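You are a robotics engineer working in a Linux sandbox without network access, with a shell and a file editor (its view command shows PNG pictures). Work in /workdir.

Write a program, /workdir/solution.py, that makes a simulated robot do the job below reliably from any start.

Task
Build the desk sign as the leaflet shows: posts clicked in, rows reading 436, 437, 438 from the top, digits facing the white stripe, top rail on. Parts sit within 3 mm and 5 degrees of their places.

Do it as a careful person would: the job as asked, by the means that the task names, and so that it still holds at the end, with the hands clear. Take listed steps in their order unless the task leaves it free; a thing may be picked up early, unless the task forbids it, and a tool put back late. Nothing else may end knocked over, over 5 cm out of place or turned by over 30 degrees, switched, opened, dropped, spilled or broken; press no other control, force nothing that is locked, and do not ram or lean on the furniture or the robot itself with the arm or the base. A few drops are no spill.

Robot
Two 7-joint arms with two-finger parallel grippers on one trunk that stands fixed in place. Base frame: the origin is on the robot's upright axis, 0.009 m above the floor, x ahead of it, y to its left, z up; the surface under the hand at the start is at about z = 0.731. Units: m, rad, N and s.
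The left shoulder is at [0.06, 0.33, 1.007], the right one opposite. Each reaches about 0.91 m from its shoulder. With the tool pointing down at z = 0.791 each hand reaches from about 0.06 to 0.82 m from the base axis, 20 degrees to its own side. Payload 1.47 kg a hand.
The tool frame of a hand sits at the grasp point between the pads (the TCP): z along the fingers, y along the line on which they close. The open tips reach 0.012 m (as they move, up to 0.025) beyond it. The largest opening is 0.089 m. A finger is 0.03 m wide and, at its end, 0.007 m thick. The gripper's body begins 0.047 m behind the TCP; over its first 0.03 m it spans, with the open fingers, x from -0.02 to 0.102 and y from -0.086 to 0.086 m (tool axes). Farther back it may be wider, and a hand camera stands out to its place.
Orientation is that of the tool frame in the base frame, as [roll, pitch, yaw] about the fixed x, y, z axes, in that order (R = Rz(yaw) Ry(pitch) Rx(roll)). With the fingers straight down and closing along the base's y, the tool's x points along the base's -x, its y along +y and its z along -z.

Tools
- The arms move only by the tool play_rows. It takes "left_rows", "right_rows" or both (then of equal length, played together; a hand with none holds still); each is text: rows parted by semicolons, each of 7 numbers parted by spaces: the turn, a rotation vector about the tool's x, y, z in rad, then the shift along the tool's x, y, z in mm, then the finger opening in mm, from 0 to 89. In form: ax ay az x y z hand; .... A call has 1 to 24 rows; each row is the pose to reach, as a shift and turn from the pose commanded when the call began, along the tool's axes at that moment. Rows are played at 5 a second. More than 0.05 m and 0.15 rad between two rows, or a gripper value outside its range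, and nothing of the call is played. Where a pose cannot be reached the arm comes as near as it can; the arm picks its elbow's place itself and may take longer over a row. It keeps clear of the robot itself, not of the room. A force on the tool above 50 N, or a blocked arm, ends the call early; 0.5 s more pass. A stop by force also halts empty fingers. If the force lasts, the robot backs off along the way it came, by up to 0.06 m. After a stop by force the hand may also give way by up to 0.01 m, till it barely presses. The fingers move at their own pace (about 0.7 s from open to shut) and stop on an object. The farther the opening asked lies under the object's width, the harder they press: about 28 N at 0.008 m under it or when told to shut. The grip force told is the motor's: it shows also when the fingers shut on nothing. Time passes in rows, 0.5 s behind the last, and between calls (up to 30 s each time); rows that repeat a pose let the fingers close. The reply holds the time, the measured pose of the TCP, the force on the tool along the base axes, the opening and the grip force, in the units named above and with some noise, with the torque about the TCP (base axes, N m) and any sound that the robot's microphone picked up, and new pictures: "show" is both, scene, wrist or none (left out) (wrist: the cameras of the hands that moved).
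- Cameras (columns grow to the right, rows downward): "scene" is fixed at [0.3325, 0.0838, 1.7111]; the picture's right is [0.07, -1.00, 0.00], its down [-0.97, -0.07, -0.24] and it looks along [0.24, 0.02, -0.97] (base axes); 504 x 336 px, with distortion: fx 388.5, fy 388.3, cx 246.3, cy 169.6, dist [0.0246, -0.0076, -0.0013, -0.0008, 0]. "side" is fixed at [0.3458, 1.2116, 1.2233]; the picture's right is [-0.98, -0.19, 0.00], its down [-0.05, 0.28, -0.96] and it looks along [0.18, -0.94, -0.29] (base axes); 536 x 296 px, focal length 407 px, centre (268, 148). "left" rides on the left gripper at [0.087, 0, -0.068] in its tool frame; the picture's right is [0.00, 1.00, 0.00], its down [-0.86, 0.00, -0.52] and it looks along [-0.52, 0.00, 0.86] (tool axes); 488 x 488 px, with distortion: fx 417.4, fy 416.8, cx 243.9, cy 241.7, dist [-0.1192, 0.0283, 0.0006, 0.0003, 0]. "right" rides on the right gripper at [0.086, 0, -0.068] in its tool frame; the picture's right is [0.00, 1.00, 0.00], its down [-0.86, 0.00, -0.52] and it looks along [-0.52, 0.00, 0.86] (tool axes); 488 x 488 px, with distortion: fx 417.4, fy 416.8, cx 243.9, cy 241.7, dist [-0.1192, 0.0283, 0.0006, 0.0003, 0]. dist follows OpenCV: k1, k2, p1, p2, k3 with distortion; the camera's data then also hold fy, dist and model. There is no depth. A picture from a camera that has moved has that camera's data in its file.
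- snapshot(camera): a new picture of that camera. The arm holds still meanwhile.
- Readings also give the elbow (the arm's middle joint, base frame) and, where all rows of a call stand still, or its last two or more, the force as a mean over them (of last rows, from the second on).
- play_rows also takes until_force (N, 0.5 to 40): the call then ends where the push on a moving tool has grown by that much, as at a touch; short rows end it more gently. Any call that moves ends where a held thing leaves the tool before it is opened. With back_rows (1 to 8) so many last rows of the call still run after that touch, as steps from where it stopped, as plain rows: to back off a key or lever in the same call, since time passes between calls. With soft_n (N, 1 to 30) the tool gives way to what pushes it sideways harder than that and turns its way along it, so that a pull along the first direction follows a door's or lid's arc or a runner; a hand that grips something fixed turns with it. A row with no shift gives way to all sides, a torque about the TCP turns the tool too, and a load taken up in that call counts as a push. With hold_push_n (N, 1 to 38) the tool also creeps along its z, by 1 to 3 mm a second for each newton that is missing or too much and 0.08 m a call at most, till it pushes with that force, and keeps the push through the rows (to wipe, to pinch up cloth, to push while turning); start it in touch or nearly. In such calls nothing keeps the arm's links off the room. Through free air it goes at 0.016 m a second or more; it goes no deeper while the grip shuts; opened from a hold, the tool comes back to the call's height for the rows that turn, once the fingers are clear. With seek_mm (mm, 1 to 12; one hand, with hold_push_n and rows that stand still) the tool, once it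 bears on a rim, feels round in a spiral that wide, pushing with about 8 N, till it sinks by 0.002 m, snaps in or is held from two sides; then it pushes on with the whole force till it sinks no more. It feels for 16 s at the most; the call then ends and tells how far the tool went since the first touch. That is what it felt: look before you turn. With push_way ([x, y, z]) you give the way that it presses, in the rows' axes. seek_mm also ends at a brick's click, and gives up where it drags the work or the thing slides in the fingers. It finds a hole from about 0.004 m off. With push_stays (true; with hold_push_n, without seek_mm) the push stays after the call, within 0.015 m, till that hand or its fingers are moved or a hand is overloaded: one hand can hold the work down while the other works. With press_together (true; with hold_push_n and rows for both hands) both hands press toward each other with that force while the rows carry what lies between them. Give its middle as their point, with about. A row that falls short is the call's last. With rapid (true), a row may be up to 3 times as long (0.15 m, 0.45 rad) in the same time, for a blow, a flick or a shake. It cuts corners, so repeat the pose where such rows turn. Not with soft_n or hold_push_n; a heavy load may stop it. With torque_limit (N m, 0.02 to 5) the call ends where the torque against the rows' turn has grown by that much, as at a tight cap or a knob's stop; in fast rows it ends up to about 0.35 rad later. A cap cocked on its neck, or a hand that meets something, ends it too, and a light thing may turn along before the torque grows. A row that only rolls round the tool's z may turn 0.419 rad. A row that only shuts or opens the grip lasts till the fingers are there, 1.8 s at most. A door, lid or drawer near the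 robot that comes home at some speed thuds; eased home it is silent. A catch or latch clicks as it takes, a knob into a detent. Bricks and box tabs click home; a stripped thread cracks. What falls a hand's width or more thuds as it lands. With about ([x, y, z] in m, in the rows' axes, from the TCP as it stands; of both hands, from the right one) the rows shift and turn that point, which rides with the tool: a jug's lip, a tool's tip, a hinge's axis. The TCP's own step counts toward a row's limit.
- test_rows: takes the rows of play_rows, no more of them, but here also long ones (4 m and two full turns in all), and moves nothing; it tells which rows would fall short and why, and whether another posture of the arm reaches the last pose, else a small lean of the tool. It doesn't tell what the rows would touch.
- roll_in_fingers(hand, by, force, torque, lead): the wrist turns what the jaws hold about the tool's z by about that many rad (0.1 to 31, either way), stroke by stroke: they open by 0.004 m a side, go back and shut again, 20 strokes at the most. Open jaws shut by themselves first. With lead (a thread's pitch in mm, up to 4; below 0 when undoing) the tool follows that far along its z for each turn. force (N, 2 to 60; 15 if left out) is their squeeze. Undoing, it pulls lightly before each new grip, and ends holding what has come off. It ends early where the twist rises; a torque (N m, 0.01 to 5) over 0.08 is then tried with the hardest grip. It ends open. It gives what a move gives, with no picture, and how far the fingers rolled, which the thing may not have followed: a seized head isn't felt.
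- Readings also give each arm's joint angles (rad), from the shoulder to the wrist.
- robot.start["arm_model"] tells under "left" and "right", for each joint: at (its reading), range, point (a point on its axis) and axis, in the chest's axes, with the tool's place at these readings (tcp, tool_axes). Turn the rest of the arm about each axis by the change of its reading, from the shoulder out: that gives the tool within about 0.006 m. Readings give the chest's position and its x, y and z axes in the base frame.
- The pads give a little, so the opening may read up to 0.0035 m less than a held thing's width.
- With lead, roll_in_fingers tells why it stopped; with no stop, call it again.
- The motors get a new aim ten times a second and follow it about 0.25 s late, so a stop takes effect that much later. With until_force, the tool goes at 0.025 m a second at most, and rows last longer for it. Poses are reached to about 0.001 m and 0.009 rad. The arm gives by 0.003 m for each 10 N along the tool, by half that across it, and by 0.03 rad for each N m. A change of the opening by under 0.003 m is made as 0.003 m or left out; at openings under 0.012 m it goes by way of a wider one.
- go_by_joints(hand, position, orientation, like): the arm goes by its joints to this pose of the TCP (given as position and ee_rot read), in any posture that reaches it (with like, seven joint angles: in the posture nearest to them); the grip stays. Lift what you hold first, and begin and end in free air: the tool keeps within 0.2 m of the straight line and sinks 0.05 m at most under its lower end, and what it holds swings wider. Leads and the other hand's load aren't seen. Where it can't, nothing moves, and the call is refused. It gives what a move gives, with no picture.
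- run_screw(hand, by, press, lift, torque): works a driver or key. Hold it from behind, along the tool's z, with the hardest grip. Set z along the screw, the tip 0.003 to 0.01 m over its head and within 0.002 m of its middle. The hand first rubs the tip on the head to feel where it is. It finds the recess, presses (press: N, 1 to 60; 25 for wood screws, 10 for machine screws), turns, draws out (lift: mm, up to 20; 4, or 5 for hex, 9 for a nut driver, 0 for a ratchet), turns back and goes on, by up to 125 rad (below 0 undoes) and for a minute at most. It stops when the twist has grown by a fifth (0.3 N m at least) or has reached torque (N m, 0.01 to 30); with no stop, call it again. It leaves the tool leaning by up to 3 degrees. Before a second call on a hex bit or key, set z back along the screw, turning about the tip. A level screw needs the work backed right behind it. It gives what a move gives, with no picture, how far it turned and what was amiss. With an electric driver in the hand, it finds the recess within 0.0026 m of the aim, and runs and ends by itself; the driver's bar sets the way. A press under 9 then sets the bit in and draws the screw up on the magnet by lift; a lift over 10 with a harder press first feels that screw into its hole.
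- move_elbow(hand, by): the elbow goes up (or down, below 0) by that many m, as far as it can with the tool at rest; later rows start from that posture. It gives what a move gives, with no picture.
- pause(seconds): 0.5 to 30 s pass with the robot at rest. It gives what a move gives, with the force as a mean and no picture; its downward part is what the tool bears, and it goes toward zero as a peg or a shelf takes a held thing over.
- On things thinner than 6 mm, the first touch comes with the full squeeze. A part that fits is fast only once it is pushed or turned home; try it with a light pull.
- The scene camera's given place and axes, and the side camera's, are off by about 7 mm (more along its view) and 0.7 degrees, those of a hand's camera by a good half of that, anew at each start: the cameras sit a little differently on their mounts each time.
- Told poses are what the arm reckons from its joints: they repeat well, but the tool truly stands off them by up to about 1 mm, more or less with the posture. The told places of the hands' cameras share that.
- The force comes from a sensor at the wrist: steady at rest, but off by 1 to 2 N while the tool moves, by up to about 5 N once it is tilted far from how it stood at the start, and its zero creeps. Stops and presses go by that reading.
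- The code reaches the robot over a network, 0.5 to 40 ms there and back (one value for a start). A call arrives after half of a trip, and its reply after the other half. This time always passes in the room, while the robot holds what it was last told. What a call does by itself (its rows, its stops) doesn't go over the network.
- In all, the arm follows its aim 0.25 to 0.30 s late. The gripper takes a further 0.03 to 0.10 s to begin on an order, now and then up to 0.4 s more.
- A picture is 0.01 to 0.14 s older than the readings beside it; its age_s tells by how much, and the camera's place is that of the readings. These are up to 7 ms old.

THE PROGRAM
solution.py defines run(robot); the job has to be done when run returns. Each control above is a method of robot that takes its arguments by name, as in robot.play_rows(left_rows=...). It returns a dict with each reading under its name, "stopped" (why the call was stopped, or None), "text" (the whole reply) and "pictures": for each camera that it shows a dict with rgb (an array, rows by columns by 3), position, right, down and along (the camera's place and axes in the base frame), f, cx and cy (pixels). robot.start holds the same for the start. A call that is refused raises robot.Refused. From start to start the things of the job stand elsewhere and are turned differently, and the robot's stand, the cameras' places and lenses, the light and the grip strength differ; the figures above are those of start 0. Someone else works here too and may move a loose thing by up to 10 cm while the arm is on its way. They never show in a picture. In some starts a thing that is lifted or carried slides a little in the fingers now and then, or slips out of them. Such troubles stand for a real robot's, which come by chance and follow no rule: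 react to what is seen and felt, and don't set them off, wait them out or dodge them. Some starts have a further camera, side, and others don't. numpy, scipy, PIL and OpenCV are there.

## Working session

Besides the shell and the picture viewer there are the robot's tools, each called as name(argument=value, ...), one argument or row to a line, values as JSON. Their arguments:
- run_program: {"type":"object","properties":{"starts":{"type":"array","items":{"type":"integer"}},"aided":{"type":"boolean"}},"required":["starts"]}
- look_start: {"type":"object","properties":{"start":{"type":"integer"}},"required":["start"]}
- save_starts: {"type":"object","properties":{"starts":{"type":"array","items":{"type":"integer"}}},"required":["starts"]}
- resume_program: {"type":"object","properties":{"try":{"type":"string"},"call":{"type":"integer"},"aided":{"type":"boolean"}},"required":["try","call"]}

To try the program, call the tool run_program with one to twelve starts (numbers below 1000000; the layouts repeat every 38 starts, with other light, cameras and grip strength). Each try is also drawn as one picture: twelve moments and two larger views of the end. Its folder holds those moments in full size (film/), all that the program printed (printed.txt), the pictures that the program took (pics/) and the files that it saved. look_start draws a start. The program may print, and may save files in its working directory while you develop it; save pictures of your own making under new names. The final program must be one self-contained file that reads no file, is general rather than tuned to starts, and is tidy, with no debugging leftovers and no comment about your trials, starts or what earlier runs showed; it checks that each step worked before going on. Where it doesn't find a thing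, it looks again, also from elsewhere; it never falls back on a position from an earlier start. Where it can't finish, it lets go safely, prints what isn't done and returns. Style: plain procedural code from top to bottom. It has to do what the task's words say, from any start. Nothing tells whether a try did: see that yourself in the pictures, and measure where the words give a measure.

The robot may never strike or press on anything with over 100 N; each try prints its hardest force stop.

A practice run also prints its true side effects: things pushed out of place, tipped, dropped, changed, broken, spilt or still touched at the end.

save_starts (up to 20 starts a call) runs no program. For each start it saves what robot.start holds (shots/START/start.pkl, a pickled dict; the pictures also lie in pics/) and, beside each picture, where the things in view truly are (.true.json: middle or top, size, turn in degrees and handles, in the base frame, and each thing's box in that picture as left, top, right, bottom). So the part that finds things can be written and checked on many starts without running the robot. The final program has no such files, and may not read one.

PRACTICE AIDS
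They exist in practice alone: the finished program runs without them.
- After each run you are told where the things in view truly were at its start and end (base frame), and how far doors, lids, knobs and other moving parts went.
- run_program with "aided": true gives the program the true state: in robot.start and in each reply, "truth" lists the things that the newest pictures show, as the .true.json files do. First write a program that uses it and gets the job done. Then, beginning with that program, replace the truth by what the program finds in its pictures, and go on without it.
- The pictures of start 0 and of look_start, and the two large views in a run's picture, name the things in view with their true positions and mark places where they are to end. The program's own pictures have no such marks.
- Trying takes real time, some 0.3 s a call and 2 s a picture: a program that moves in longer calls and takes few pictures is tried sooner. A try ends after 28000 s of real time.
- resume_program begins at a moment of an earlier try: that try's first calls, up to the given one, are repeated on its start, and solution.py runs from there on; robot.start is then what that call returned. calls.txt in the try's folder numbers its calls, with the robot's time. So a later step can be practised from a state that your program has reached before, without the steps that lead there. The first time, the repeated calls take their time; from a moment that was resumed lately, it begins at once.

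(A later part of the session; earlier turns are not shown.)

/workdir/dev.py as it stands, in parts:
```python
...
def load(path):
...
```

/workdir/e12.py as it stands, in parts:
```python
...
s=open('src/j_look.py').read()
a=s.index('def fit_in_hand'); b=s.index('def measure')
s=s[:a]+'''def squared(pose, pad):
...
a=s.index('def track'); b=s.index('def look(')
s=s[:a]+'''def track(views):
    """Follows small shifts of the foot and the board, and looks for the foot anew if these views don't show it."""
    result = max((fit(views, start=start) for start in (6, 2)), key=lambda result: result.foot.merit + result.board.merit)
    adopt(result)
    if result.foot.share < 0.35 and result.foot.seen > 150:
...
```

run_program(
  starts=[52,53,54,55,56,57,58,59,60,61,62,63],
)

```text
start 52: the program ran to its end; ended at 899 s after 429 calls; force stops 0; side effects: none; picture: runs/031_start52/film.png
truly, at the start (base frame, m): number four tile middle [0.471, 0.367, 0.771], turned -85.0 degrees; number three tile middle [0.543, 0.434, 0.771], turned -85.0 degrees; number eight tile middle [0.504, -0.056, 0.771], turned -85.0 degrees; number four tile middle [0.553, 0.311, 0.771], turned -85.0 degrees; number three tile middle [0.499, 0.005, 0.771], turned -85.0 degrees; number seven tile middle [0.581, -0.05, 0.771], turned -85.0 degrees; number four tile middle [0.586, -0.111, 0.771], turned -85.0 degrees; number three tile middle [0.476, 0.305, 0.771], turned -85.0 degrees; number six tile middle [0.548, 0.373, 0.771], turned -85.0 degrees; sign top rail middle [0.437, 0.235, 0.756], turned -78.0 degrees; grooved post middle [0.623, 0.405, 0.827], turned -85.0 degrees; grooved post middle [0.628, 0.342, 0.827], turned -85.0 degrees; grooved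 post middle [0.656, -0.007, 0.827], turned -85.0 degrees; grooved post middle [0.661, -0.07, 0.827], turned -85.0 degrees; number five tile middle [0.577, 0.012, 0.771], turned -85.0 degrees; number two tile middle [0.466, 0.428, 0.771], turned -85.0 degrees
truly, at the end (base frame, m): number four tile middle [0.618, 0.218, 0.837], turned -85.0 degrees; number three tile middle [0.622, 0.166, 0.879], turned -85.0 degrees; number eight tile middle [0.627, 0.114, 0.795], turned -86.0 degrees; number four tile middle [0.619, 0.218, 0.795], turned -85.0 degrees; number three tile middle [0.623, 0.166, 0.795], turned -85.0 degrees; number seven tile middle [0.627, 0.113, 0.837], turned -85.0 degrees; number four tile middle [0.618, 0.219, 0.879], turned -86.0 degrees; number three tile middle [0.623, 0.166, 0.837], turned -85.0 degrees; number six tile middle [0.627, 0.113, 0.879], turned -85.0 degrees; sign top rail middle [0.623, 0.166, 0.91], turned -85.0 degrees; grooved post middle [0.616, 0.245, 0.834], turned -86.0 degrees; grooved post middle [0.621, 0.193, 0.834], turned -85.0 degrees; grooved post middle [0.625, 0.14, 0.834], turned -86.0 degrees; grooved post middle [0.629, 0.087, 0.834], turned -86.0 degrees; purple cutting middle [0.492, -0.333, 0.798], turned 175.0 degrees; number two tile middle [0.466, 0.428, 0.771], turned -85.0 degrees
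The sign is built.

start 53: the program ran to its end; ended at 923 s after 432 calls; force stops 0; side effects: none; picture: runs/031_start53/film.png
truly, at the start (base frame, m): number four tile middle [0.543, 0.227, 0.776], turned -91.0 degrees; number three tile middle [0.613, 0.279, 0.776], turned -91.0 degrees; number eight tile middle [0.534, -0.145, 0.776], turned -91.0 degrees; number four tile middle [0.61, 0.171, 0.776], turned -91.0 degrees; number three tile middle [0.535, -0.091, 0.776], turned -91.0 degrees; number seven tile middle [0.602, -0.147, 0.776], turned -91.0 degrees; number four tile middle [0.6, -0.2, 0.776], turned -91.0 degrees; number three tile middle [0.542, 0.173, 0.776], turned -91.0 degrees; number six tile middle [0.611, 0.225, 0.776], turned -91.0 degrees; sign top rail middle [0.496, 0.008, 0.764], turned 8.0 degrees; grooved post middle [0.68, 0.246, 0.825], turned -91.0 degrees; grooved post middle [0.678, 0.191, 0.825], turned -91.0 degrees; grooved post middle [0.67, -0.116, 0.825], turned -91.0 degrees; grooved post middle [0.669, -0.171, 0.825], turned -91.0 degrees; number five tile middle [0.603, -0.093, 0.776], turned -91.0 degrees; number two tile middle [0.545, 0.28, 0.776], turned -91.0 degrees
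truly, at the end (base frame, m): number four tile middle [0.659, 0.085, 0.834], turned -91.0 degrees; number three tile middle [0.658, 0.038, 0.871], turned -91.0 degrees; number eight tile middle [0.656, -0.008, 0.797], turned -91.0 degrees; number four tile middle [0.659, 0.085, 0.797], turned -92.0 degrees; number three tile middle [0.658, 0.038, 0.834], turned -91.0 degrees; number seven tile middle [0.656, -0.008, 0.834], turned -92.0 degrees; number four tile middle [0.659, 0.084, 0.871], turned -92.0 degrees; number three tile middle [0.658, 0.038, 0.797], turned -91.0 degrees; number six tile middle [0.657, -0.009, 0.871], turned -91.0 degrees; sign top rail middle [0.658, 0.038, 0.898], turned -91.0 degrees; grooved post middle [0.659, 0.108, 0.832], turned -92.0 degrees; grooved post middle [0.658, 0.061, 0.832], turned -91.0 degrees; grooved post middle [0.657, 0.015, 0.832], turned -92.0 degrees; grooved post middle [0.656, -0.032, 0.832], turned -91.0 degrees; purple cutting middle [0.49, -0.445, 0.803], turned 169.0 degrees; green cutting middle [0.556, -0.447, 0.803], turned 89.0 degrees
The sign is built.

start 54: the program ran to its end; ended at 1073 s after 477 calls; force stops 0; side effects: none; picture: runs/031_start54/film.png
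truly, at the start (base frame, m): number four tile middle [0.584, 0.311, 0.774], turned -90.0 degrees; number three tile middle [0.653, 0.366, 0.774], turned -90.0 degrees; number eight tile middle [0.583, -0.066, 0.774], turned -90.0 degrees; number four tile middle [0.653, 0.256, 0.774], turned -90.0 degrees; number three tile middle [0.583, -0.011, 0.774], turned -90.0 degrees; number seven tile middle [0.652, -0.066, 0.774], turned -90.0 degrees; number four tile middle [0.652, -0.121, 0.774], turned -90.0 degrees; number three tile middle [0.584, 0.257, 0.774], turned -90.0 degrees; number six tile middle [0.653, 0.311, 0.774], turned -90.0 degrees; sign top rail middle [0.547, 0.121, 0.762], turned 160.0 degrees; grooved post middle [0.722, 0.335, 0.824], turned -90.0 degrees; grooved post middle [0.722, 0.278, 0.824], turned -90.0 degrees; grooved post middle [0.721, -0.033, 0.824], turned -90.0 degrees; grooved post middle [0.721, -0.09, 0.824], turned -90.0 degrees; filler cap middle [0.562, -0.285, 0.754], turned 90.0 degrees; purple cutting middle [0.551, -0.365, 0.798], turned 170.0 degrees
truly, at the end (base frame, m): number four tile middle [0.705, 0.169, 0.833], turned -90.0 degrees; number three tile middle [0.705, 0.123, 0.871], turned -90.0 degrees; number eight tile middle [0.704, 0.075, 0.795], turned -90.0 degrees; number four tile middle [0.704, 0.17, 0.795], turned -90.0 degrees; number three tile middle [0.705, 0.123, 0.795], turned -90.0 degrees; number seven tile middle [0.704, 0.075, 0.833], turned -90.0 degrees; number four tile middle [0.704, 0.169, 0.871], turned -90.0 degrees; number three tile middle [0.704, 0.123, 0.833], turned -90.0 degrees; number six tile middle [0.705, 0.075, 0.871], turned -90.0 degrees; sign top rail middle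 [0.705, 0.122, 0.898], turned 90.0 degrees; grooved post middle [0.704, 0.193, 0.831], turned -90.0 degrees; grooved post middle [0.704, 0.146, 0.831], turned -90.0 degrees; grooved post middle [0.704, 0.099, 0.831], turned -90.0 degrees; grooved post middle [0.704, 0.052, 0.831], turned -90.0 degrees; purple cutting middle [0.551, -0.365, 0.798], turned 170.0 degrees; number two tile middle [0.584, 0.366, 0.774], turned -90.0 degrees
post 2: it has not gone home
post 4: it has not gone home
The sign is built.

start 55: the program ran to its end; ended at 948 s after 438 calls; force stops 0; side effects: none; picture: runs/031_start55/film.png
truly, at the start (base frame, m): number four tile middle [0.536, 0.176, 0.77], turned -87.0 degrees; number three tile middle [0.603, 0.235, 0.77], turned -87.0 degrees; number eight tile middle [0.554, -0.208, 0.77], turned -87.0 degrees; number four tile middle [0.609, 0.123, 0.77], turned -87.0 degrees; number three tile middle [0.551, -0.153, 0.77], turned -87.0 degrees; number seven tile middle [0.624, -0.205, 0.77], turned -87.0 degrees; number four tile middle [0.627, -0.261, 0.77], turned -87.0 degrees; number three tile middle [0.539, 0.12, 0.77], turned -87.0 degrees; number six tile middle [0.606, 0.179, 0.77], turned -87.0 degrees; sign top rail middle [0.52, -0.003, 0.759], turned -78.0 degrees; grooved post middle [0.675, 0.206, 0.821], turned -87.0 degrees; grooved post middle [0.678, 0.149, 0.821], turned -87.0 degrees; grooved post middle [0.693, -0.168, 0.821], turned -87.0 degrees; grooved post middle [0.695, -0.226, 0.821], turned -87.0 degrees; number five tile middle [0.621, -0.149, 0.77], turned -87.0 degrees; number two tile middle [0.533, 0.232, 0.77], turned -87.0 degrees
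truly, at the end (base frame, m): number four tile middle [0.666, 0.037, 0.83], turned -87.0 degrees; number three tile middle [0.668, -0.011, 0.869], turned -87.0 degrees; number eight tile middle [0.67, -0.058, 0.792], turned -87.0 degrees; number four tile middle [0.666, 0.038, 0.792], turned -88.0 degrees; number three tile middle [0.668, -0.01, 0.792], turned -88.0 degrees; number seven tile middle [0.67, -0.059, 0.83], turned -87.0 degrees; number four tile middle [0.666, 0.037, 0.869], turned -87.0 degrees; number three tile middle [0.668, -0.011, 0.83], turned -87.0 degrees; number six tile middle [0.67, -0.058, 0.869], turned -87.0 degrees; sign top rail middle [0.668, -0.011, 0.896], turned 93.0 degrees; grooved post middle [0.665, 0.062, 0.828], turned -87.0 degrees; grooved post middle [0.667, 0.014, 0.828], turned -88.0 degrees; grooved post middle [0.669, -0.034, 0.828], turned -86.0 degrees; grooved post middle [0.671, -0.083, 0.828], turned -87.0 degrees; purple cutting middle [0.53, -0.505, 0.798], turned 173.0 degrees; filler cap middle [0.544, -0.424, 0.75], turned 93.0 degrees
post 2: it has not gone home
The sign is built.

start 56: the program ran to its end; ended at 1054 s after 466 calls; force stops 0; side effects: none; picture: runs/031_start56/film.png
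truly, at the start (base frame, m): number four tile middle [0.496, 0.249, 0.765], turned -87.0 degrees; number three tile middle [0.562, 0.307, 0.765], turned -87.0 degrees; number eight tile middle [0.513, -0.13, 0.765], turned -87.0 degrees; number four tile middle [0.567, 0.197, 0.765], turned -87.0 degrees; number three tile middle [0.511, -0.075, 0.765], turned -87.0 degrees; number seven tile middle [0.582, -0.126, 0.765], turned -87.0 degrees; number four tile middle [0.585, -0.181, 0.765], turned -87.0 degrees; number three tile middle [0.498, 0.194, 0.765], turned -87.0 degrees; number six tile middle [0.565, 0.252, 0.765], turned -87.0 degrees; sign top rail middle [0.51, 0.06, 0.754], turned -87.0 degrees; grooved post middle [0.633, 0.279, 0.815], turned -87.0 degrees; grooved post middle [0.635, 0.222, 0.815], turned -87.0 degrees; grooved post middle [0.65, -0.09, 0.815], turned -87.0 degrees; grooved post middle [0.653, -0.147, 0.815], turned -87.0 degrees; number five tile middle [0.58, -0.072, 0.765], turned -87.0 degrees; sign parts board middle [0.569, 0.063, 0.749], turned -87.0 degrees
truly, at the end (base frame, m): number four tile middle [0.624, 0.113, 0.824], turned -88.0 degrees; number three tile middle [0.626, 0.065, 0.862], turned -87.0 degrees; number eight tile middle [0.628, 0.018, 0.786], turned -87.0 degrees; number four tile middle [0.623, 0.113, 0.786], turned -87.0 degrees; number three tile middle [0.625, 0.065, 0.786], turned -87.0 degrees; number seven tile middle [0.628, 0.018, 0.824], turned -88.0 degrees; number four tile middle [0.623, 0.113, 0.862], turned -87.0 degrees; number three tile middle [0.626, 0.066, 0.824], turned -87.0 degrees; number six tile middle [0.628, 0.018, 0.862], turned -87.0 degrees; sign top rail middle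 [0.626, 0.065, 0.889], turned -88.0 degrees; grooved post middle [0.622, 0.136, 0.822], turned -87.0 degrees; grooved post middle [0.625, 0.089, 0.822], turned -87.0 degrees; grooved post middle [0.627, 0.042, 0.822], turned -87.0 degrees; grooved post middle [0.629, -0.006, 0.822], turned -87.0 degrees; purple cutting middle [0.493, -0.429, 0.791], turned 173.0 degrees; number two tile middle [0.493, 0.304, 0.765], turned -87.0 degrees
the 3 of 437: it slipped out of the fingers
The sign is built.

start 57: the program ran to its end; ended at 965 s after 447 calls; force stops 0; side effects: none; picture: runs/031_start57/film.png
truly, at the start (base frame, m): number four tile middle [0.527, 0.174, 0.772], turned -88.0 degrees; number three tile middle [0.597, 0.233, 0.772], turned -88.0 degrees; number eight tile middle [0.538, -0.217, 0.772], turned -88.0 degrees; number four tile middle [0.6, 0.119, 0.772], turned -88.0 degrees; number three tile middle [0.536, -0.16, 0.772], turned -88.0 degrees; number seven tile middle [0.609, -0.215, 0.772], turned -88.0 degrees; number four tile middle [0.611, -0.272, 0.772], turned -88.0 degrees; number three tile middle [0.529, 0.117, 0.772], turned -88.0 degrees; number six tile middle [0.599, 0.176, 0.772], turned -88.0 degrees; sign top rail middle [0.525, 0.012, 0.76], turned -142.0 degrees; grooved post middle [0.669, 0.202, 0.823], turned -88.0 degrees; grooved post middle [0.671, 0.144, 0.823], turned -88.0 degrees; grooved post middle [0.68, -0.179, 0.823], turned -88.0 degrees; grooved post middle [0.681, -0.238, 0.823], turned -88.0 degrees; number two tile middle [0.526, 0.231, 0.772], turned -88.0 degrees; number five tile middle [0.608, -0.158, 0.772], turned -88.0 degrees
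truly, at the end (base frame, m): number four tile middle [0.656, 0.03, 0.832], turned -88.0 degrees; number three tile middle [0.657, -0.018, 0.872], turned -88.0 degrees; number eight tile middle [0.659, -0.067, 0.793], turned -88.0 degrees; number four tile middle [0.657, 0.031, 0.793], turned -88.0 degrees; number three tile middle [0.658, -0.018, 0.832], turned -89.0 degrees; number seven tile middle [0.659, -0.068, 0.832], turned -89.0 degrees; number four tile middle [0.656, 0.03, 0.872], turned -89.0 degrees; number three tile middle [0.658, -0.018, 0.793], turned -89.0 degrees; number six tile middle [0.659, -0.067, 0.872], turned -88.0 degrees; sign top rail middle [0.658, -0.018, 0.9], turned 91.0 degrees; grooved post middle [0.656, 0.055, 0.83], turned -89.0 degrees; grooved post middle [0.657, 0.006, 0.83], turned -88.0 degrees; grooved post middle [0.658, -0.043, 0.83], turned -88.0 degrees; grooved post middle [0.66, -0.092, 0.83], turned -89.0 degrees; purple cutting middle [0.519, -0.51, 0.794], turned 172.0 degrees; filler cap middle [0.525, -0.429, 0.75], turned 92.0 degrees
The sign is built.

start 58: the program ran to its end; ended at 916 s after 432 calls; force stops 0; side effects: none; picture: runs/031_start58/film.png
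truly, at the start (base frame, m): number four tile middle [0.488, 0.23, 0.768], turned -88.0 degrees; number three tile middle [0.563, 0.294, 0.768], turned -88.0 degrees; number eight tile middle [0.502, -0.191, 0.768], turned -88.0 degrees; number four tile middle [0.567, 0.172, 0.768], turned -88.0 degrees; number three tile middle [0.5, -0.13, 0.768], turned -88.0 degrees; number seven tile middle [0.578, -0.188, 0.768], turned -88.0 degrees; number four tile middle [0.58, -0.249, 0.768], turned -88.0 degrees; number three tile middle [0.49, 0.169, 0.768], turned -88.0 degrees; number six tile middle [0.565, 0.233, 0.768], turned -88.0 degrees; sign top rail middle [0.478, 0.019, 0.755], turned -54.0 degrees; grooved post middle [0.641, 0.261, 0.823], turned -88.0 degrees; grooved post middle [0.643, 0.198, 0.823], turned -88.0 degrees; grooved post middle [0.654, -0.149, 0.823], turned -88.0 degrees; grooved post middle [0.656, -0.212, 0.823], turned -88.0 degrees; number five tile middle [0.576, -0.127, 0.768], turned -88.0 degrees; filler cap middle [0.495, -0.388, 0.745], turned 92.0 degrees
truly, at the end (base frame, m): number four tile middle [0.628, 0.077, 0.833], turned -88.0 degrees; number three tile middle [0.629, 0.024, 0.876], turned -88.0 degrees; number eight tile middle [0.632, -0.029, 0.791], turned -88.0 degrees; number four tile middle [0.628, 0.077, 0.791], turned -88.0 degrees; number three tile middle [0.629, 0.025, 0.833], turned -88.0 degrees; number seven tile middle [0.631, -0.028, 0.833], turned -88.0 degrees; number four tile middle [0.628, 0.076, 0.876], turned -88.0 degrees; number three tile middle [0.629, 0.024, 0.791], turned -88.0 degrees; number six tile middle [0.631, -0.028, 0.876], turned -88.0 degrees; sign top rail middle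 [0.629, 0.024, 0.906], turned -88.0 degrees; grooved post middle [0.627, 0.103, 0.831], turned -88.0 degrees; grooved post middle [0.629, 0.05, 0.831], turned -88.0 degrees; grooved post middle [0.63, -0.002, 0.831], turned -88.0 degrees; grooved post middle [0.632, -0.055, 0.831], turned -88.0 degrees; purple cutting middle [0.489, -0.468, 0.788], turned 172.0 degrees; number two tile middle [0.486, 0.291, 0.768], turned -88.0 degrees
The sign is built.

start 59: the program ran to its end; ended at 965 s after 444 calls; force stops 0; side effects: none; picture: runs/031_start59/film.png
truly, at the start (base frame, m): number four tile middle [0.55, 0.212, 0.775], turned -88.0 degrees; number three tile middle [0.617, 0.27, 0.775], turned -88.0 degrees; number eight tile middle [0.567, -0.168, 0.775], turned -88.0 degrees; number four tile middle [0.622, 0.16, 0.775], turned -88.0 degrees; number three tile middle [0.565, -0.113, 0.775], turned -88.0 degrees; number seven tile middle [0.636, -0.165, 0.775], turned -88.0 degrees; number four tile middle [0.639, -0.22, 0.775], turned -88.0 degrees; number three tile middle [0.553, 0.157, 0.775], turned -88.0 degrees; number six tile middle [0.62, 0.215, 0.775], turned -88.0 degrees; sign top rail middle [0.53, 0.045, 0.763], turned 18.0 degrees; grooved post middle [0.688, 0.242, 0.824], turned -88.0 degrees; grooved post middle [0.69, 0.185, 0.824], turned -88.0 degrees; grooved post middle [0.704, -0.129, 0.824], turned -88.0 degrees; grooved post middle [0.707, -0.186, 0.824], turned -88.0 degrees; number five tile middle [0.634, -0.11, 0.775], turned -88.0 degrees; sign parts board middle [0.623, 0.025, 0.758], turned -88.0 degrees
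truly, at the end (base frame, m): number four tile middle [0.678, 0.075, 0.834], turned -87.0 degrees; number three tile middle [0.681, 0.027, 0.872], turned -87.0 degrees; number eight tile middle [0.683, -0.021, 0.796], turned -87.0 degrees; number four tile middle [0.678, 0.075, 0.796], turned -88.0 degrees; number three tile middle [0.68, 0.027, 0.834], turned -88.0 degrees; number seven tile middle [0.683, -0.021, 0.834], turned -87.0 degrees; number four tile middle [0.678, 0.074, 0.872], turned -88.0 degrees; number three tile middle [0.681, 0.028, 0.796], turned -87.0 degrees; number six tile middle [0.682, -0.02, 0.872], turned -87.0 degrees; sign top rail middle [0.68, 0.028, 0.899], turned -88.0 degrees; grooved post middle [0.677, 0.099, 0.831], turned -88.0 degrees; grooved post middle [0.679, 0.051, 0.831], turned -88.0 degrees; grooved post middle [0.681, 0.004, 0.831], turned -88.0 degrees; grooved post middle [0.684, -0.044, 0.831], turned -88.0 degrees; purple cutting middle [0.541, -0.467, 0.803], turned 172.0 degrees; filler cap middle [0.556, -0.386, 0.755], turned 92.0 degrees
The sign is built.

start 60: the program ran to its end; ended at 1005 s after 450 calls; force stops 0; side effects: none; picture: runs/031_start60/film.png
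truly, at the start (base frame, m): number four tile middle [0.54, 0.275, 0.763], turned -90.0 degrees; number three tile middle [0.614, 0.333, 0.763], turned -90.0 degrees; number eight tile middle [0.541, -0.13, 0.763], turned -90.0 degrees; number four tile middle [0.614, 0.216, 0.763], turned -90.0 degrees; number three tile middle [0.541, -0.071, 0.763], turned -90.0 degrees; number seven tile middle [0.615, -0.13, 0.763], turned -90.0 degrees; number four tile middle [0.615, -0.188, 0.763], turned -90.0 degrees; number three tile middle [0.541, 0.216, 0.763], turned -90.0 degrees; number six tile middle [0.614, 0.275, 0.763], turned -90.0 degrees; sign top rail middle [0.547, 0.072, 0.75], turned -90.0 degrees; grooved post middle [0.688, 0.3, 0.816], turned -90.0 degrees; grooved post middle [0.688, 0.24, 0.816], turned -90.0 degrees; grooved post middle [0.689, -0.094, 0.816], turned -90.0 degrees; grooved post middle [0.689, -0.155, 0.816], turned -90.0 degrees; number two tile middle [0.54, 0.333, 0.763], turned -90.0 degrees; number five tile middle [0.615, -0.071, 0.763], turned -90.0 degrees
truly, at the end (base frame, m): number four tile middle [0.67, 0.123, 0.825], turned -90.0 degrees; number three tile middle [0.67, 0.073, 0.866], turned -90.0 degrees; number eight tile middle [0.67, 0.022, 0.785], turned -90.0 degrees; number four tile middle [0.67, 0.123, 0.785], turned -90.0 degrees; number three tile middle [0.67, 0.072, 0.825], turned -90.0 degrees; number seven tile middle [0.67, 0.023, 0.825], turned -90.0 degrees; number four tile middle [0.671, 0.123, 0.866], turned -90.0 degrees; number three tile middle [0.671, 0.072, 0.785], turned -90.0 degrees; number six tile middle [0.671, 0.023, 0.866], turned -90.0 degrees; sign top rail middle [0.671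, 0.073, 0.895], turned -90.0 degrees; grooved post middle [0.67, 0.149, 0.823], turned -90.0 degrees; grooved post middle [0.67, 0.098, 0.823], turned -90.0 degrees; grooved post middle [0.671, 0.047, 0.823], turned -90.0 degrees; grooved post middle [0.671, -0.003, 0.823], turned -90.0 degrees; purple cutting middle [0.515, -0.415, 0.785], turned 170.0 degrees; green cutting middle [0.579, -0.415, 0.785], turned 90.0 degrees
post 4: it has not gone home
The sign is built.

start 61: the program ran to its end; ended at 968 s after 435 calls; force stops 0; side effects: none; picture: runs/031_start61/film.png
truly, at the start (base frame, m): number four tile middle [0.583, 0.268, 0.763], turned -93.0 degrees; number three tile middle [0.656, 0.319, 0.763], turned -93.0 degrees; number eight tile middle [0.56, -0.115, 0.763], turned -93.0 degrees; number four tile middle [0.65, 0.208, 0.763], turned -93.0 degrees; number three tile middle [0.564, -0.06, 0.763], turned -93.0 degrees; number seven tile middle [0.63, -0.119, 0.763], turned -93.0 degrees; number four tile middle [0.627, -0.175, 0.763], turned -93.0 degrees; number three tile middle [0.58, 0.212, 0.763], turned -93.0 degrees; number six tile middle [0.653, 0.264, 0.763], turned -93.0 degrees; sign top rail middle [0.519, 0.058, 0.749], turned -134.0 degrees; grooved post middle [0.724, 0.283, 0.813], turned -93.0 degrees; grooved post middle [0.721, 0.226, 0.813], turned -93.0 degrees; grooved post middle [0.702, -0.09, 0.813], turned -93.0 degrees; grooved post middle [0.699, -0.147, 0.813], turned -93.0 degrees; number five tile middle [0.634, -0.064, 0.763], turned -93.0 degrees; filler cap middle [0.528, -0.329, 0.743], turned 87.0 degrees
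truly, at the end (base frame, m): number four tile middle [0.697, 0.117, 0.822], turned -93.0 degrees; number three tile middle [0.695, 0.069, 0.861], turned -93.0 degrees; number eight tile middle [0.692, 0.021, 0.784], turned -93.0 degrees; number four tile middle [0.698, 0.117, 0.784], turned -93.0 degrees; number three tile middle [0.695, 0.069, 0.822], turned -93.0 degrees; number seven tile middle [0.692, 0.021, 0.822], turned -93.0 degrees; number four tile middle [0.697, 0.117, 0.861], turned -93.0 degrees; number three tile middle [0.694, 0.069, 0.784], turned -94.0 degrees; number six tile middle [0.692, 0.021, 0.861], turned -93.0 degrees; sign top rail middle [0.694, 0.069, 0.889], turned 87.0 degrees; grooved post middle [0.699, 0.141, 0.82], turned -94.0 degrees; grooved post middle [0.696, 0.093, 0.82], turned -93.0 degrees; grooved post middle [0.693, 0.045, 0.82], turned -94.0 degrees; grooved post middle [0.69, -0.003, 0.82], turned -93.0 degrees; purple cutting middle [0.509, -0.408, 0.788], turned 167.0 degrees; green cutting middle [0.575, -0.412, 0.788], turned 87.0 degrees
The sign is built.

start 62: the program ran to its end; ended at 924 s after 433 calls; force stops 0; side effects: none; picture: runs/031_start62/film.png
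truly, at the start (base frame, m): number four tile middle [0.534, 0.215, 0.762], turned -92.0 degrees; number three tile middle [0.614, 0.273, 0.762], turned -92.0 degrees; number eight tile middle [0.517, -0.208, 0.762], turned -92.0 degrees; number four tile middle [0.609, 0.151, 0.762], turned -92.0 degrees; number three tile middle [0.519, -0.146, 0.762], turned -92.0 degrees; number seven tile middle [0.594, -0.211, 0.762], turned -92.0 degrees; number four tile middle [0.591, -0.272, 0.762], turned -92.0 degrees; number three tile middle [0.531, 0.154, 0.762], turned -92.0 degrees; number six tile middle [0.611, 0.212, 0.762], turned -92.0 degrees; sign top rail middle [0.516, 0.036, 0.75], turned 137.0 degrees; grooved post middle [0.689, 0.235, 0.818], turned -92.0 degrees; grooved post middle [0.687, 0.172, 0.818], turned -92.0 degrees; grooved post middle [0.673, -0.177, 0.818], turned -92.0 degrees; grooved post middle [0.67, -0.24, 0.818], turned -92.0 degrees; number two tile middle [0.536, 0.276, 0.762], turned -92.0 degrees; number five tile middle [0.596, -0.149, 0.762], turned -92.0 degrees
truly, at the end (base frame, m): number four tile middle [0.663, 0.051, 0.828], turned -93.0 degrees; number three tile middle [0.661, -0.001, 0.87], turned -92.0 degrees; number eight tile middle [0.659, -0.055, 0.786], turned -92.0 degrees; number four tile middle [0.663, 0.051, 0.786], turned -92.0 degrees; number three tile middle [0.66, -0.001, 0.828], turned -92.0 degrees; number seven tile middle [0.658, -0.055, 0.828], turned -92.0 degrees; number four tile middle [0.663, 0.051, 0.87], turned -92.0 degrees; number three tile middle [0.661, -0.002, 0.786], turned -93.0 degrees; number six tile middle [0.658, -0.055, 0.87], turned -93.0 degrees; sign top rail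 middle [0.661, -0.001, 0.901], turned 88.0 degrees; grooved post middle [0.664, 0.078, 0.825], turned -93.0 degrees; grooved post middle [0.662, 0.025, 0.825], turned -93.0 degrees; grooved post middle [0.66, -0.028, 0.825], turned 88.0 degrees; grooved post middle [0.658, -0.081, 0.825], turned -92.0 degrees; purple cutting middle [0.485, -0.482, 0.782], turned 168.0 degrees; green cutting middle [0.546, -0.485, 0.782], turned 88.0 degrees
The sign is built.

start 63: the program ran to its end; ended at 1031 s after 457 calls; force stops 0; side effects: none; picture: runs/031_start63/film.png
truly, at the start (base frame, m): number four tile middle [0.546, 0.286, 0.769], turned -88.0 degrees; number three tile middle [0.616, 0.345, 0.769], turned -88.0 degrees; number eight tile middle [0.557, -0.103, 0.769], turned -88.0 degrees; number four tile middle [0.619, 0.232, 0.769], turned -88.0 degrees; number three tile middle [0.556, -0.046, 0.769], turned -88.0 degrees; number seven tile middle [0.628, -0.101, 0.769], turned -88.0 degrees; number four tile middle [0.63, -0.157, 0.769], turned -88.0 degrees; number three tile middle [0.548, 0.23, 0.769], turned -88.0 degrees; number six tile middle [0.617, 0.288, 0.769], turned -88.0 degrees; sign top rail middle [0.62, 0.415, 0.748], turned -167.0 degrees; grooved post middle [0.688, 0.315, 0.821], turned -88.0 degrees; grooved post middle [0.689, 0.256, 0.821], turned -88.0 degrees; grooved post middle [0.698, -0.065, 0.821], turned -88.0 degrees; grooved post middle [0.7, -0.123, 0.821], turned -88.0 degrees; number five tile middle [0.627, -0.044, 0.769], turned -88.0 degrees; sign parts board middle [0.618, 0.094, 0.752], turned -88.0 degrees
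truly, at the end (base frame, m): number four tile middle [0.675, 0.144, 0.83], turned -88.0 degrees; number three tile middle [0.676, 0.096, 0.869], turned -88.0 degrees; number eight tile middle [0.678, 0.047, 0.791], turned -89.0 degrees; number four tile middle [0.675, 0.144, 0.791], turned -89.0 degrees; number three tile middle [0.677, 0.095, 0.791], turned -89.0 degrees; number seven tile middle [0.678, 0.047, 0.83], turned -89.0 degrees; number four tile middle [0.675, 0.144, 0.869], turned -88.0 degrees; number three tile middle [0.676, 0.095, 0.83], turned -89.0 degrees; number six tile middle [0.677, 0.046, 0.869], turned -88.0 degrees; sign top rail middle [0.676, 0.095, 0.897], turned -88.0 degrees; grooved post middle [0.674, 0.168, 0.827], turned -88.0 degrees; grooved post middle [0.676, 0.12, 0.827], turned -88.0 degrees; grooved post middle [0.677, 0.071, 0.827], turned -89.0 degrees; grooved post middle [0.678, 0.022, 0.827], turned -88.0 degrees; purple cutting middle [0.531, -0.396, 0.795], turned 172.0 degrees; number two tile middle [0.545, 0.343, 0.769], turned -88.0 degrees
post 3: the fingers met something on the way to it
The sign is built.
```

```bash
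cd /workdir && ls runs/031_start56 runs/031_start56/film && ls runs/031_start56/pics | wc -l && python -c "
from PIL import Image
print(Image.open('runs/031_start56/film.png').size)
import glob
for f in sorted(glob.glob('runs/031_start56/film/*.png')): print(f, Image.open(f).size)
"; cat runs/031_start56/printed.txt; du -sh runs; df -h . | tail -1
```

```text
runs/031_start56:
calls.txt
film
film.png
pics
printed.txt
solution.py

runs/031_start56/film:
00_0s.png
01_43s.png
02_68s.png
03_112s.png
04_165s.png
05_250s.png
06_315s.png
07_439s.png
08_546s.png
09_771s.png
10_906s.png
11_1054s.png
258
(1280, 1000)
runs/031_start56/film/00_0s.png (640, 400)
runs/031_start56/film/01_43s.png (640, 400)
runs/031_start56/film/02_68s.png (640, 400)
runs/031_start56/film/03_112s.png (640, 400)
runs/031_start56/film/04_165s.png (640, 400)
runs/031_start56/film/05_250s.png (640, 400)
runs/031_start56/film/06_315s.png (640, 400)
runs/031_start56/film/07_439s.png (640, 400)
runs/031_start56/film/08_546s.png (640, 400)
runs/031_start56/film/09_771s.png (640, 400)
runs/031_start56/film/10_906s.png (640, 400)
runs/031_start56/film/11_1054s.png (640, 400)
the 3 of 437: it slipped out of the fingers
The sign is built.
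7.2G	runs
/dev/vda        252G  8.8G   73G  11% /
```

View /workdir/runs/031_start56/film.png

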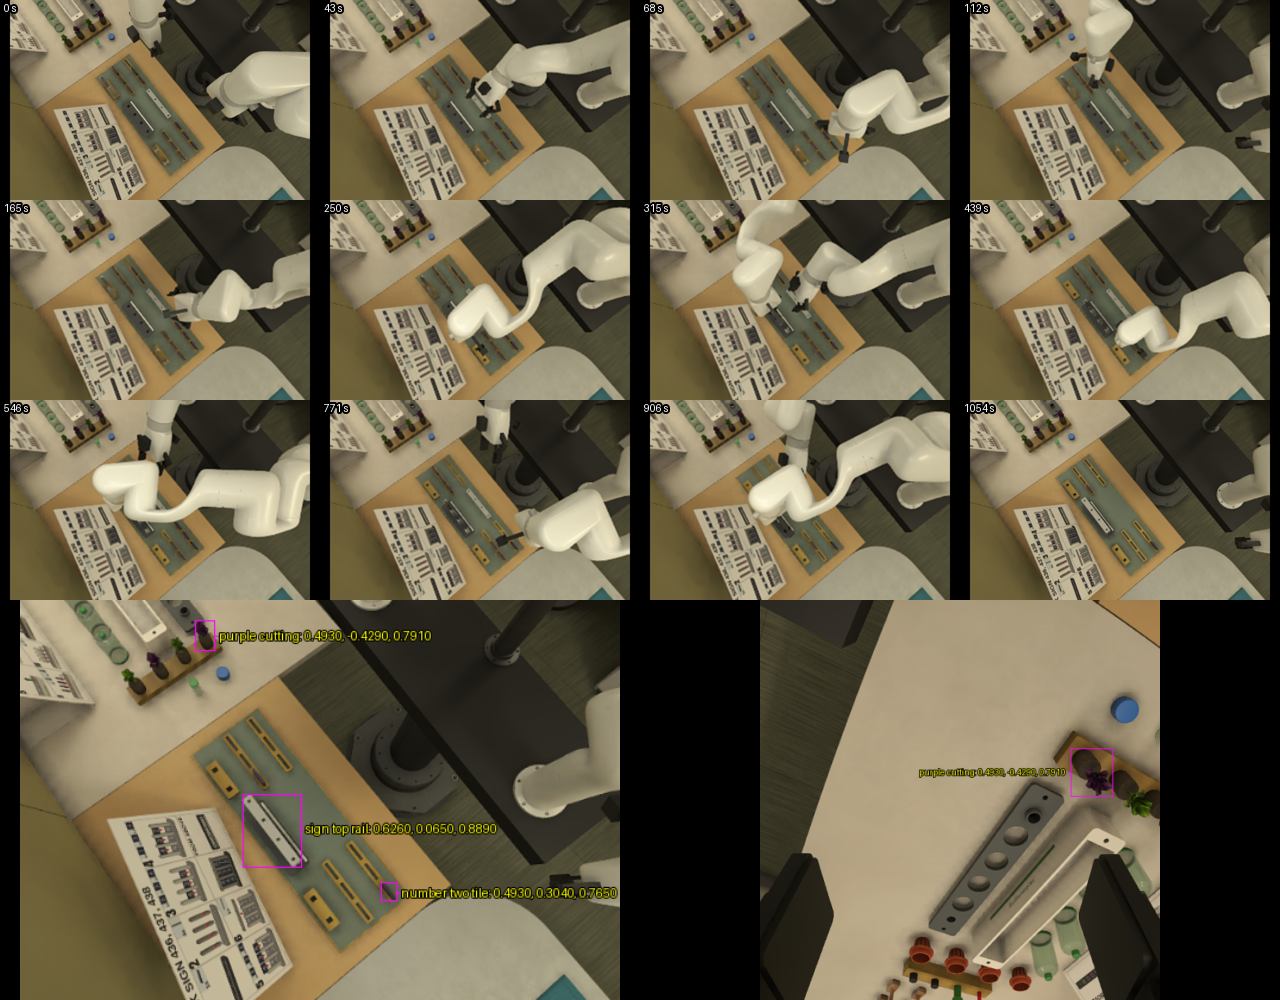

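```bash
cd /workdir && cat > sheet.py <<'EOF'
import sys, glob
from PIL import Image, ImageDraw
runs = sorted(glob.glob("runs/%s_start*" % sys.argv[1]))
W = 400
S = Image.new("RGB", (W * 4, W * -(-len(runs) // 4)))
for k, r in enumerate(runs):
    f = sorted(glob.glob(r + "/pics/*.png"), key=lambda p: int(p.split("/")[-1].split("_")[0]))[-1]
    im = Image.open(f).convert("RGB").resize((W, W))
    ImageDraw.Draw(im).text((4, 4), r[5:], fill=(255, 255, 0))
    S.paste(im, (k % 4 * W, k // 4 * W))
S.save("v/sheet_%s.png" % sys.argv[1])
EOF
python sheet.py 031
```

```text
(no output)
```

View /workdir/v/sheet_031.png

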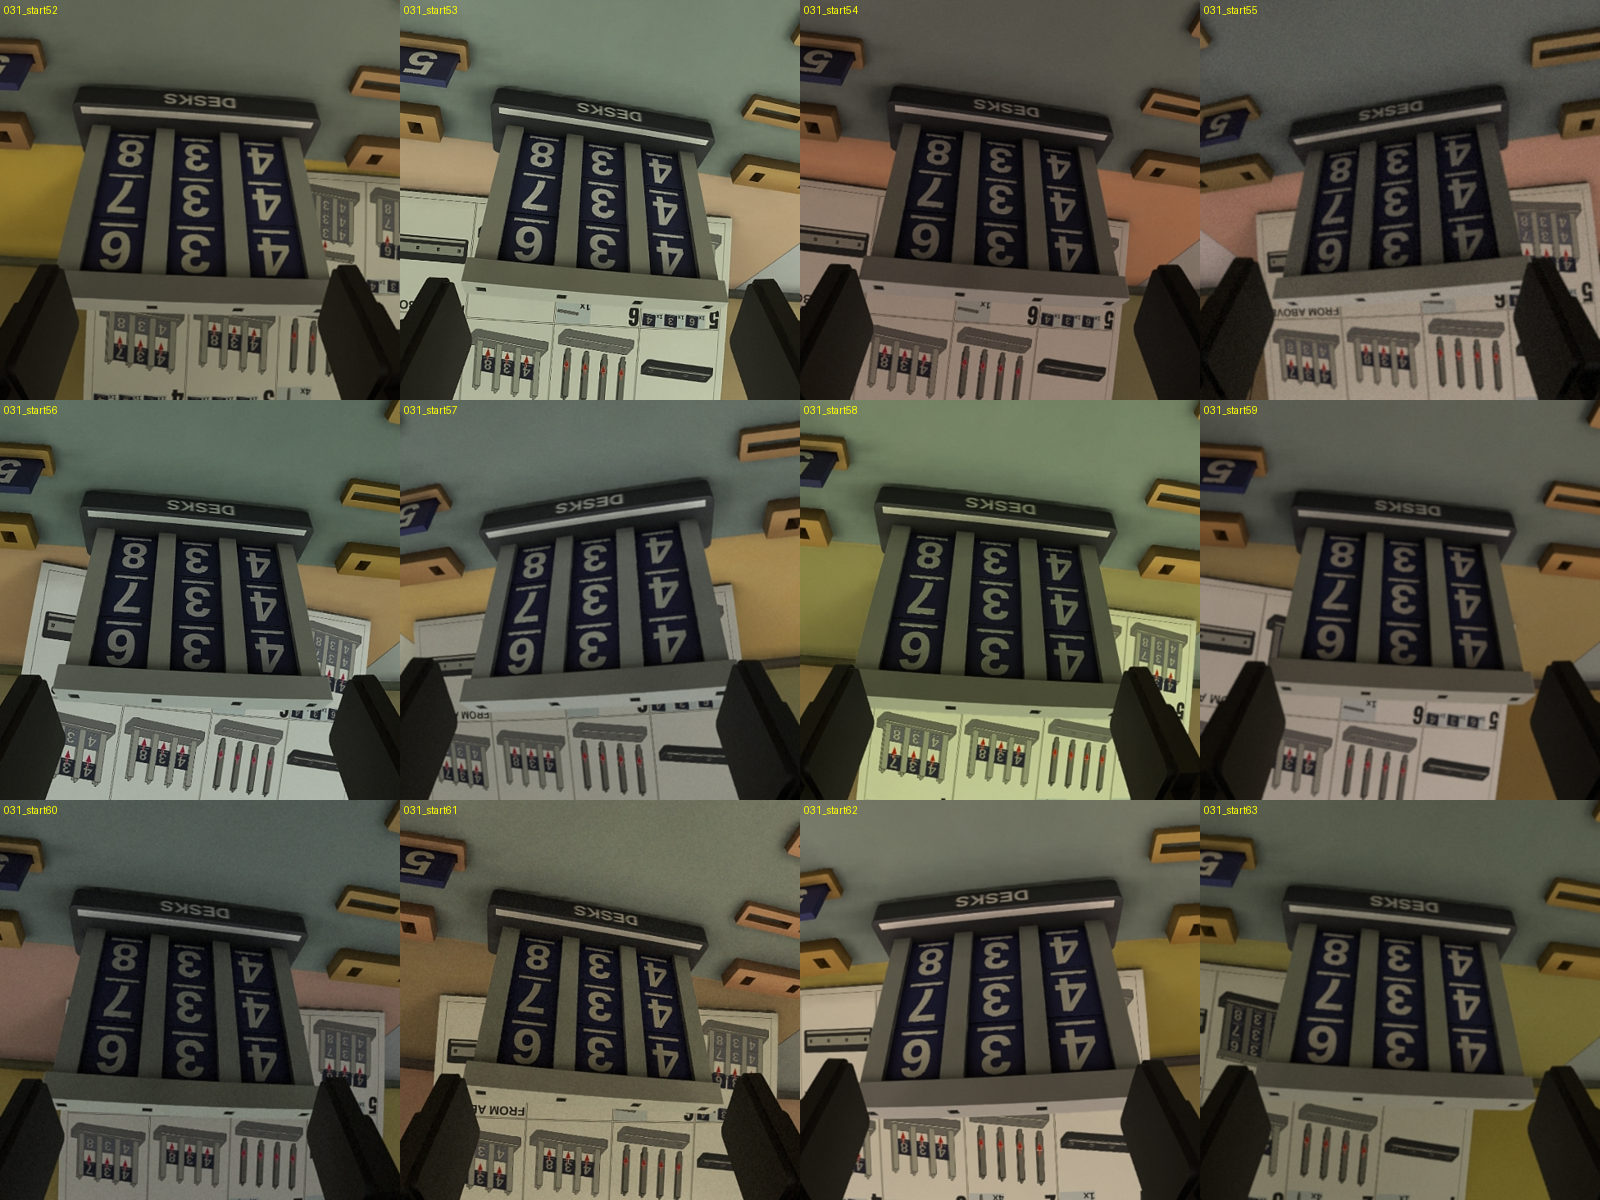

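```bash
cd /workdir && head -5 runs/031_start63/calls.txt | cut -c1-220; echo ...; grep -n -i -E "stop|left the tool|snap|click|thud" runs/031_start63/calls.txt | cut -c1-220 | head -30; sed -n 100,175p runs/031_start63/calls.txt | cut -c1-170
```

```text
1 1.6 s go_by_joints
2 3.4 s go_by_joints
3 3.4 s snapshot
4 7.8 s play_rows
5 7.8 s snapshot
...
3:3 3.4 s snapshot
5:5 7.8 s snapshot
8:8 16.2 s snapshot
11:11 27.8 s snapshot
13:13 34.5 s snapshot
16:16 45.4 s snapshot
18:18 49.6 s snapshot
20:20 54.3 s snapshot
25:25 71.2 s snapshot
27:27 77.1 s snapshot
30:30 88.0 s snapshot
35:35 108.0 s snapshot
37:37 113.3 s snapshot
41:41 139.1 s snapshot
44:44 148.9 s snapshot
48:48 156.0 s snapshot
50:50 174.0 s snapshot
57:57 191.6 s snapshot
58:58 191.6 s snapshot
60:60 195.2 s snapshot
61:61 195.2 s snapshot
65:65 203.5 s snapshot
66:66 203.5 s snapshot
83:83 235.4 s snapshot
91:91 254.6 s snapshot
92:92 254.6 s snapshot
94:94 258.1 s snapshot
95:95 258.1 s snapshot
99:99 266.5 s snapshot
100:100 266.5 s snapshot
100 266.5 s snapshot
101 272.6 s play_rows
102 273.7 s play_rows
103 278.7 s play_rows
104 279.5 s play_rows
105 282.8 s play_rows
106 283.6 s play_rows
107 284.3 s play_rows
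108 285.1 s play_rows
109 285.8 s play_rows
110 286.6 s play_rows
111 287.3 s play_rows
112 288.1 s play_rows
113 289.4 s play_rows
114 290.2 s play_rows
115 291.3 s play_rows
116 295.3 s play_rows
117 298.7 s play_rows
118 298.7 s snapshot
119 300.7 s play_rows
120 301.8 s play_rows
121 302.9 s play_rows
122 306.9 s play_rows
123 310.4 s play_rows
124 312.7 s go_by_joints
125 316.6 s play_rows
126 316.7 s snapshot
127 319.5 s play_rows
128 319.5 s snapshot
129 322.6 s play_rows
130 322.6 s snapshot
131 350.8 s play_rows
132 350.8 s snapshot
133 355.5 s play_rows
134 359.5 s play_rows
135 363.4 s play_rows
136 363.4 s snapshot
137 367.1 s play_rows
138 367.1 s snapshot
139 392.8 s play_rows
140 392.8 s snapshot
141 395.2 s play_rows
142 397.4 s play_rows
143 398.3 s play_rows
144 400.0 s play_rows
145 403.4 s play_rows
146 404.3 s play_rows
147 409.4 s play_rows
148 413.9 s play_rows
149 413.9 s snapshot
150 413.9 s snapshot
151 420.1 s play_rows
152 420.1 s snapshot
153 420.1 s snapshot
154 426.9 s play_rows
155 428.2 s play_rows
156 431.4 s play_rows
157 431.4 s snapshot
158 431.4 s snapshot
159 437.1 s play_rows
160 441.1 s play_rows
161 445.0 s go_by_joints
162 447.8 s play_rows
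163 448.6 s play_rows
164 451.7 s play_rows
165 452.4 s play_rows
166 453.8 s play_rows
167 454.5 s play_rows
168 455.3 s play_rows
169 456.0 s play_rows
170 456.8 s play_rows
171 458.3 s play_rows
172 459.1 s play_rows
173 460.4 s play_rows
174 465.7 s play_rows
175 470.3 s play_rows
```

```bash
cd /workdir && ls runs/031_start63/pics/*.png | sed -n 30,50p; grep -c snapshot <(sed -n 1,118p runs/031_start63/calls.txt)
```

```text
runs/031_start63/pics/115_left.png
runs/031_start63/pics/117_right.png
runs/031_start63/pics/118_left.png
runs/031_start63/pics/123_right.png
runs/031_start63/pics/124_left.png
runs/031_start63/pics/144_left.png
runs/031_start63/pics/153_right.png
runs/031_start63/pics/155_right.png
runs/031_start63/pics/157_right.png
runs/031_start63/pics/160_right.png
runs/031_start63/pics/164_right.png
runs/031_start63/pics/166_right.png
runs/031_start63/pics/169_right.png
runs/031_start63/pics/179_left.png
runs/031_start63/pics/180_right.png
runs/031_start63/pics/182_left.png
runs/031_start63/pics/183_right.png
runs/031_start63/pics/187_left.png
runs/031_start63/pics/188_right.png
runs/031_start63/pics/209_right.png
runs/031_start63/pics/218_left.png
31
```

```bash
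cd /workdir && python - <<'EOF'
from PIL import Image
import json
fs = ["144_left", "153_right", "160_right", "169_right"]
S = Image.new("RGB", (488*2*1, 488*2))
for k,f in enumerate(fs):
    S.paste(Image.open("runs/031_start63/pics/%s.png"%f), (k%2*488, k//2*488))
    d=json.load(open("runs/031_start63/pics/%s.json"%f)); print(f, d.get("position"), d.get("along"))
S.resize((1300,1300)).save("v/a.png")
EOF
```

```text
144_left [0.703, -0.0629, 1.0387] [-0.0235, -0.0066, -0.9997]
153_right [0.5944, -0.0845, 1.0733] [0.3033, 0.053, -0.9514]
160_right [0.5791, 0.0039, 1.0177] [0.5004, -0.2873, -0.8168]
169_right [0.6999, -0.0656, 1.0392] [-0.0178, -0.0002, -0.9998]
```

View /workdir/v/a.png

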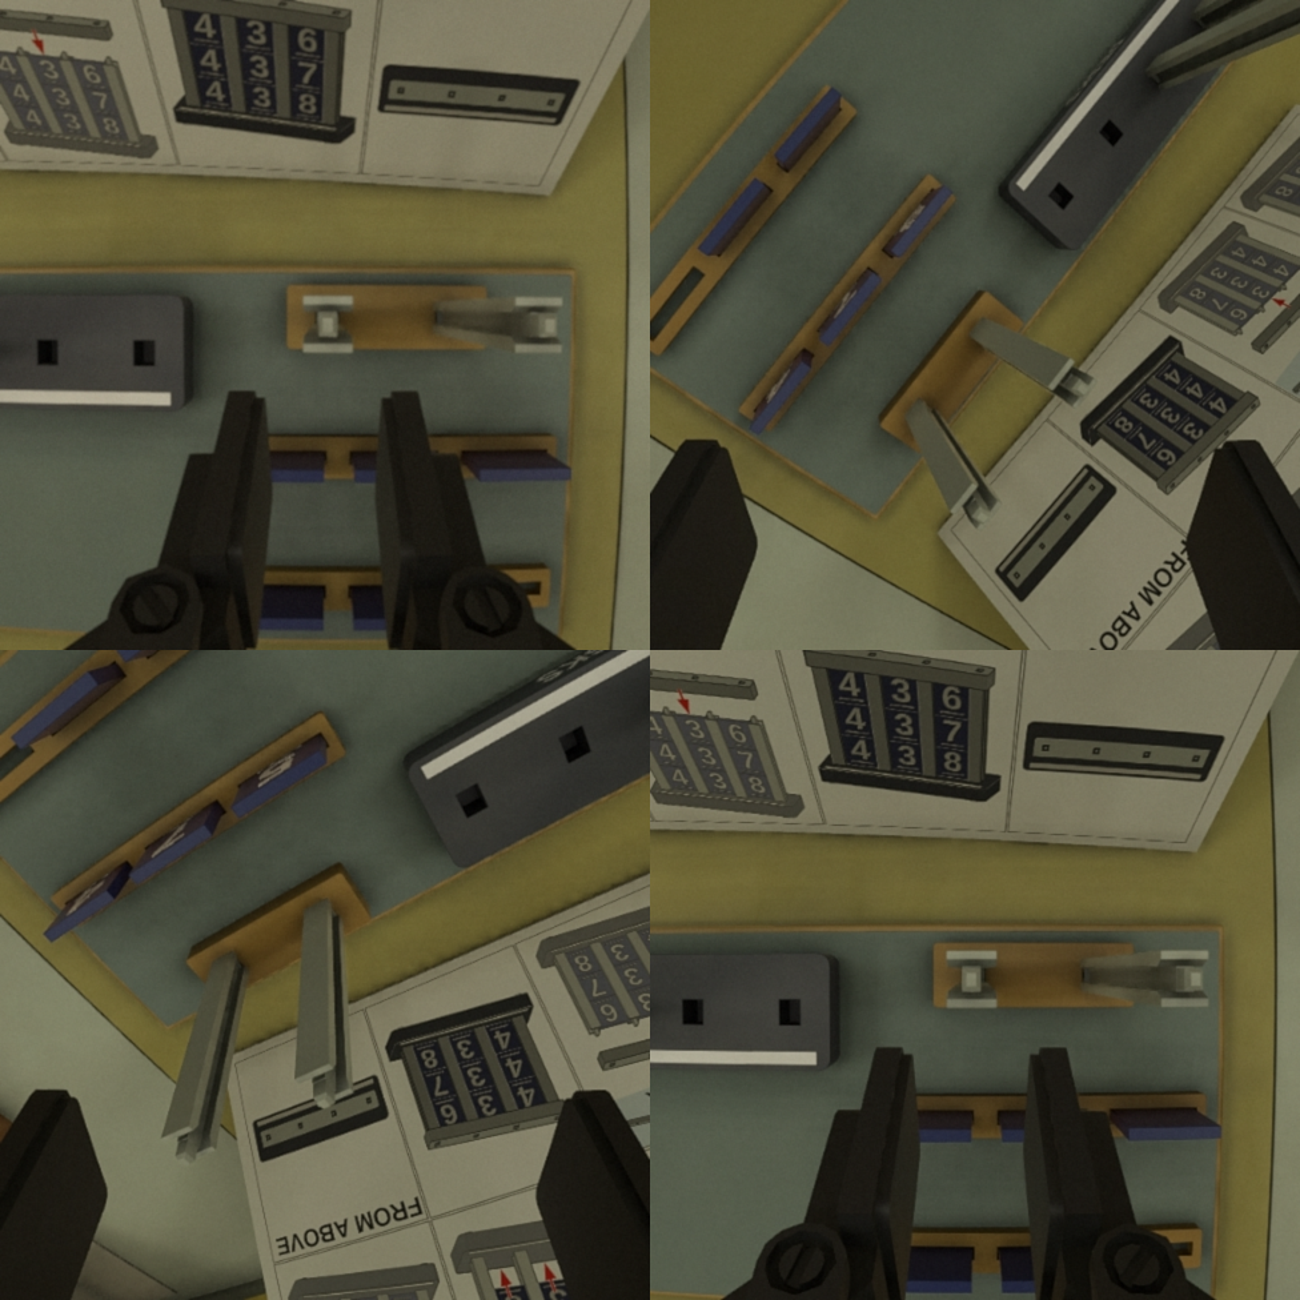

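```bash
cd /workdir && cp solution.py final_v31.py && cat > solution.py <<'EOF'
def run(robot):
    print(robot.start["text"][:1200])
EOF
sed -n 56,100p runs/031_start55/calls.txt | tr '\n' ';'
```

```text
56 194.3 s play_rows;57 194.3 s snapshot;58 194.4 s snapshot;59 197.9 s play_rows;60 197.9 s snapshot;61 198.0 s snapshot;62 202.1 s play_rows;63 203.5 s play_rows;64 206.6 s play_rows;65 206.6 s snapshot;66 206.7 s snapshot;67 212.8 s play_rows;68 214.3 s play_rows;69 215.9 s play_rows;70 217.5 s play_rows;71 220.7 s play_rows;72 221.9 s play_rows;73 223.2 s play_rows;74 224.0 s play_rows;75 225.2 s play_rows;76 228.6 s play_rows;77 228.6 s snapshot;78 233.6 s play_rows;79 238.2 s play_rows;80 242.8 s play_rows;81 247.3 s play_rows;82 247.3 s snapshot;83 252.8 s play_rows;84 258.4 s play_rows;85 259.9 s play_rows;86 263.0 s play_rows;87 263.7 s play_rows;88 265.1 s play_rows;89 266.8 s play_rows;90 268.1 s play_rows;91 268.9 s play_rows;92 270.1 s play_rows;93 275.4 s play_rows;94 279.9 s play_rows;95 279.9 s snapshot;96 282.6 s play_rows;97 284.8 s play_rows;98 286.1 s play_rows;99 287.9 s play_rows;100 289.7 s play_rows;
```

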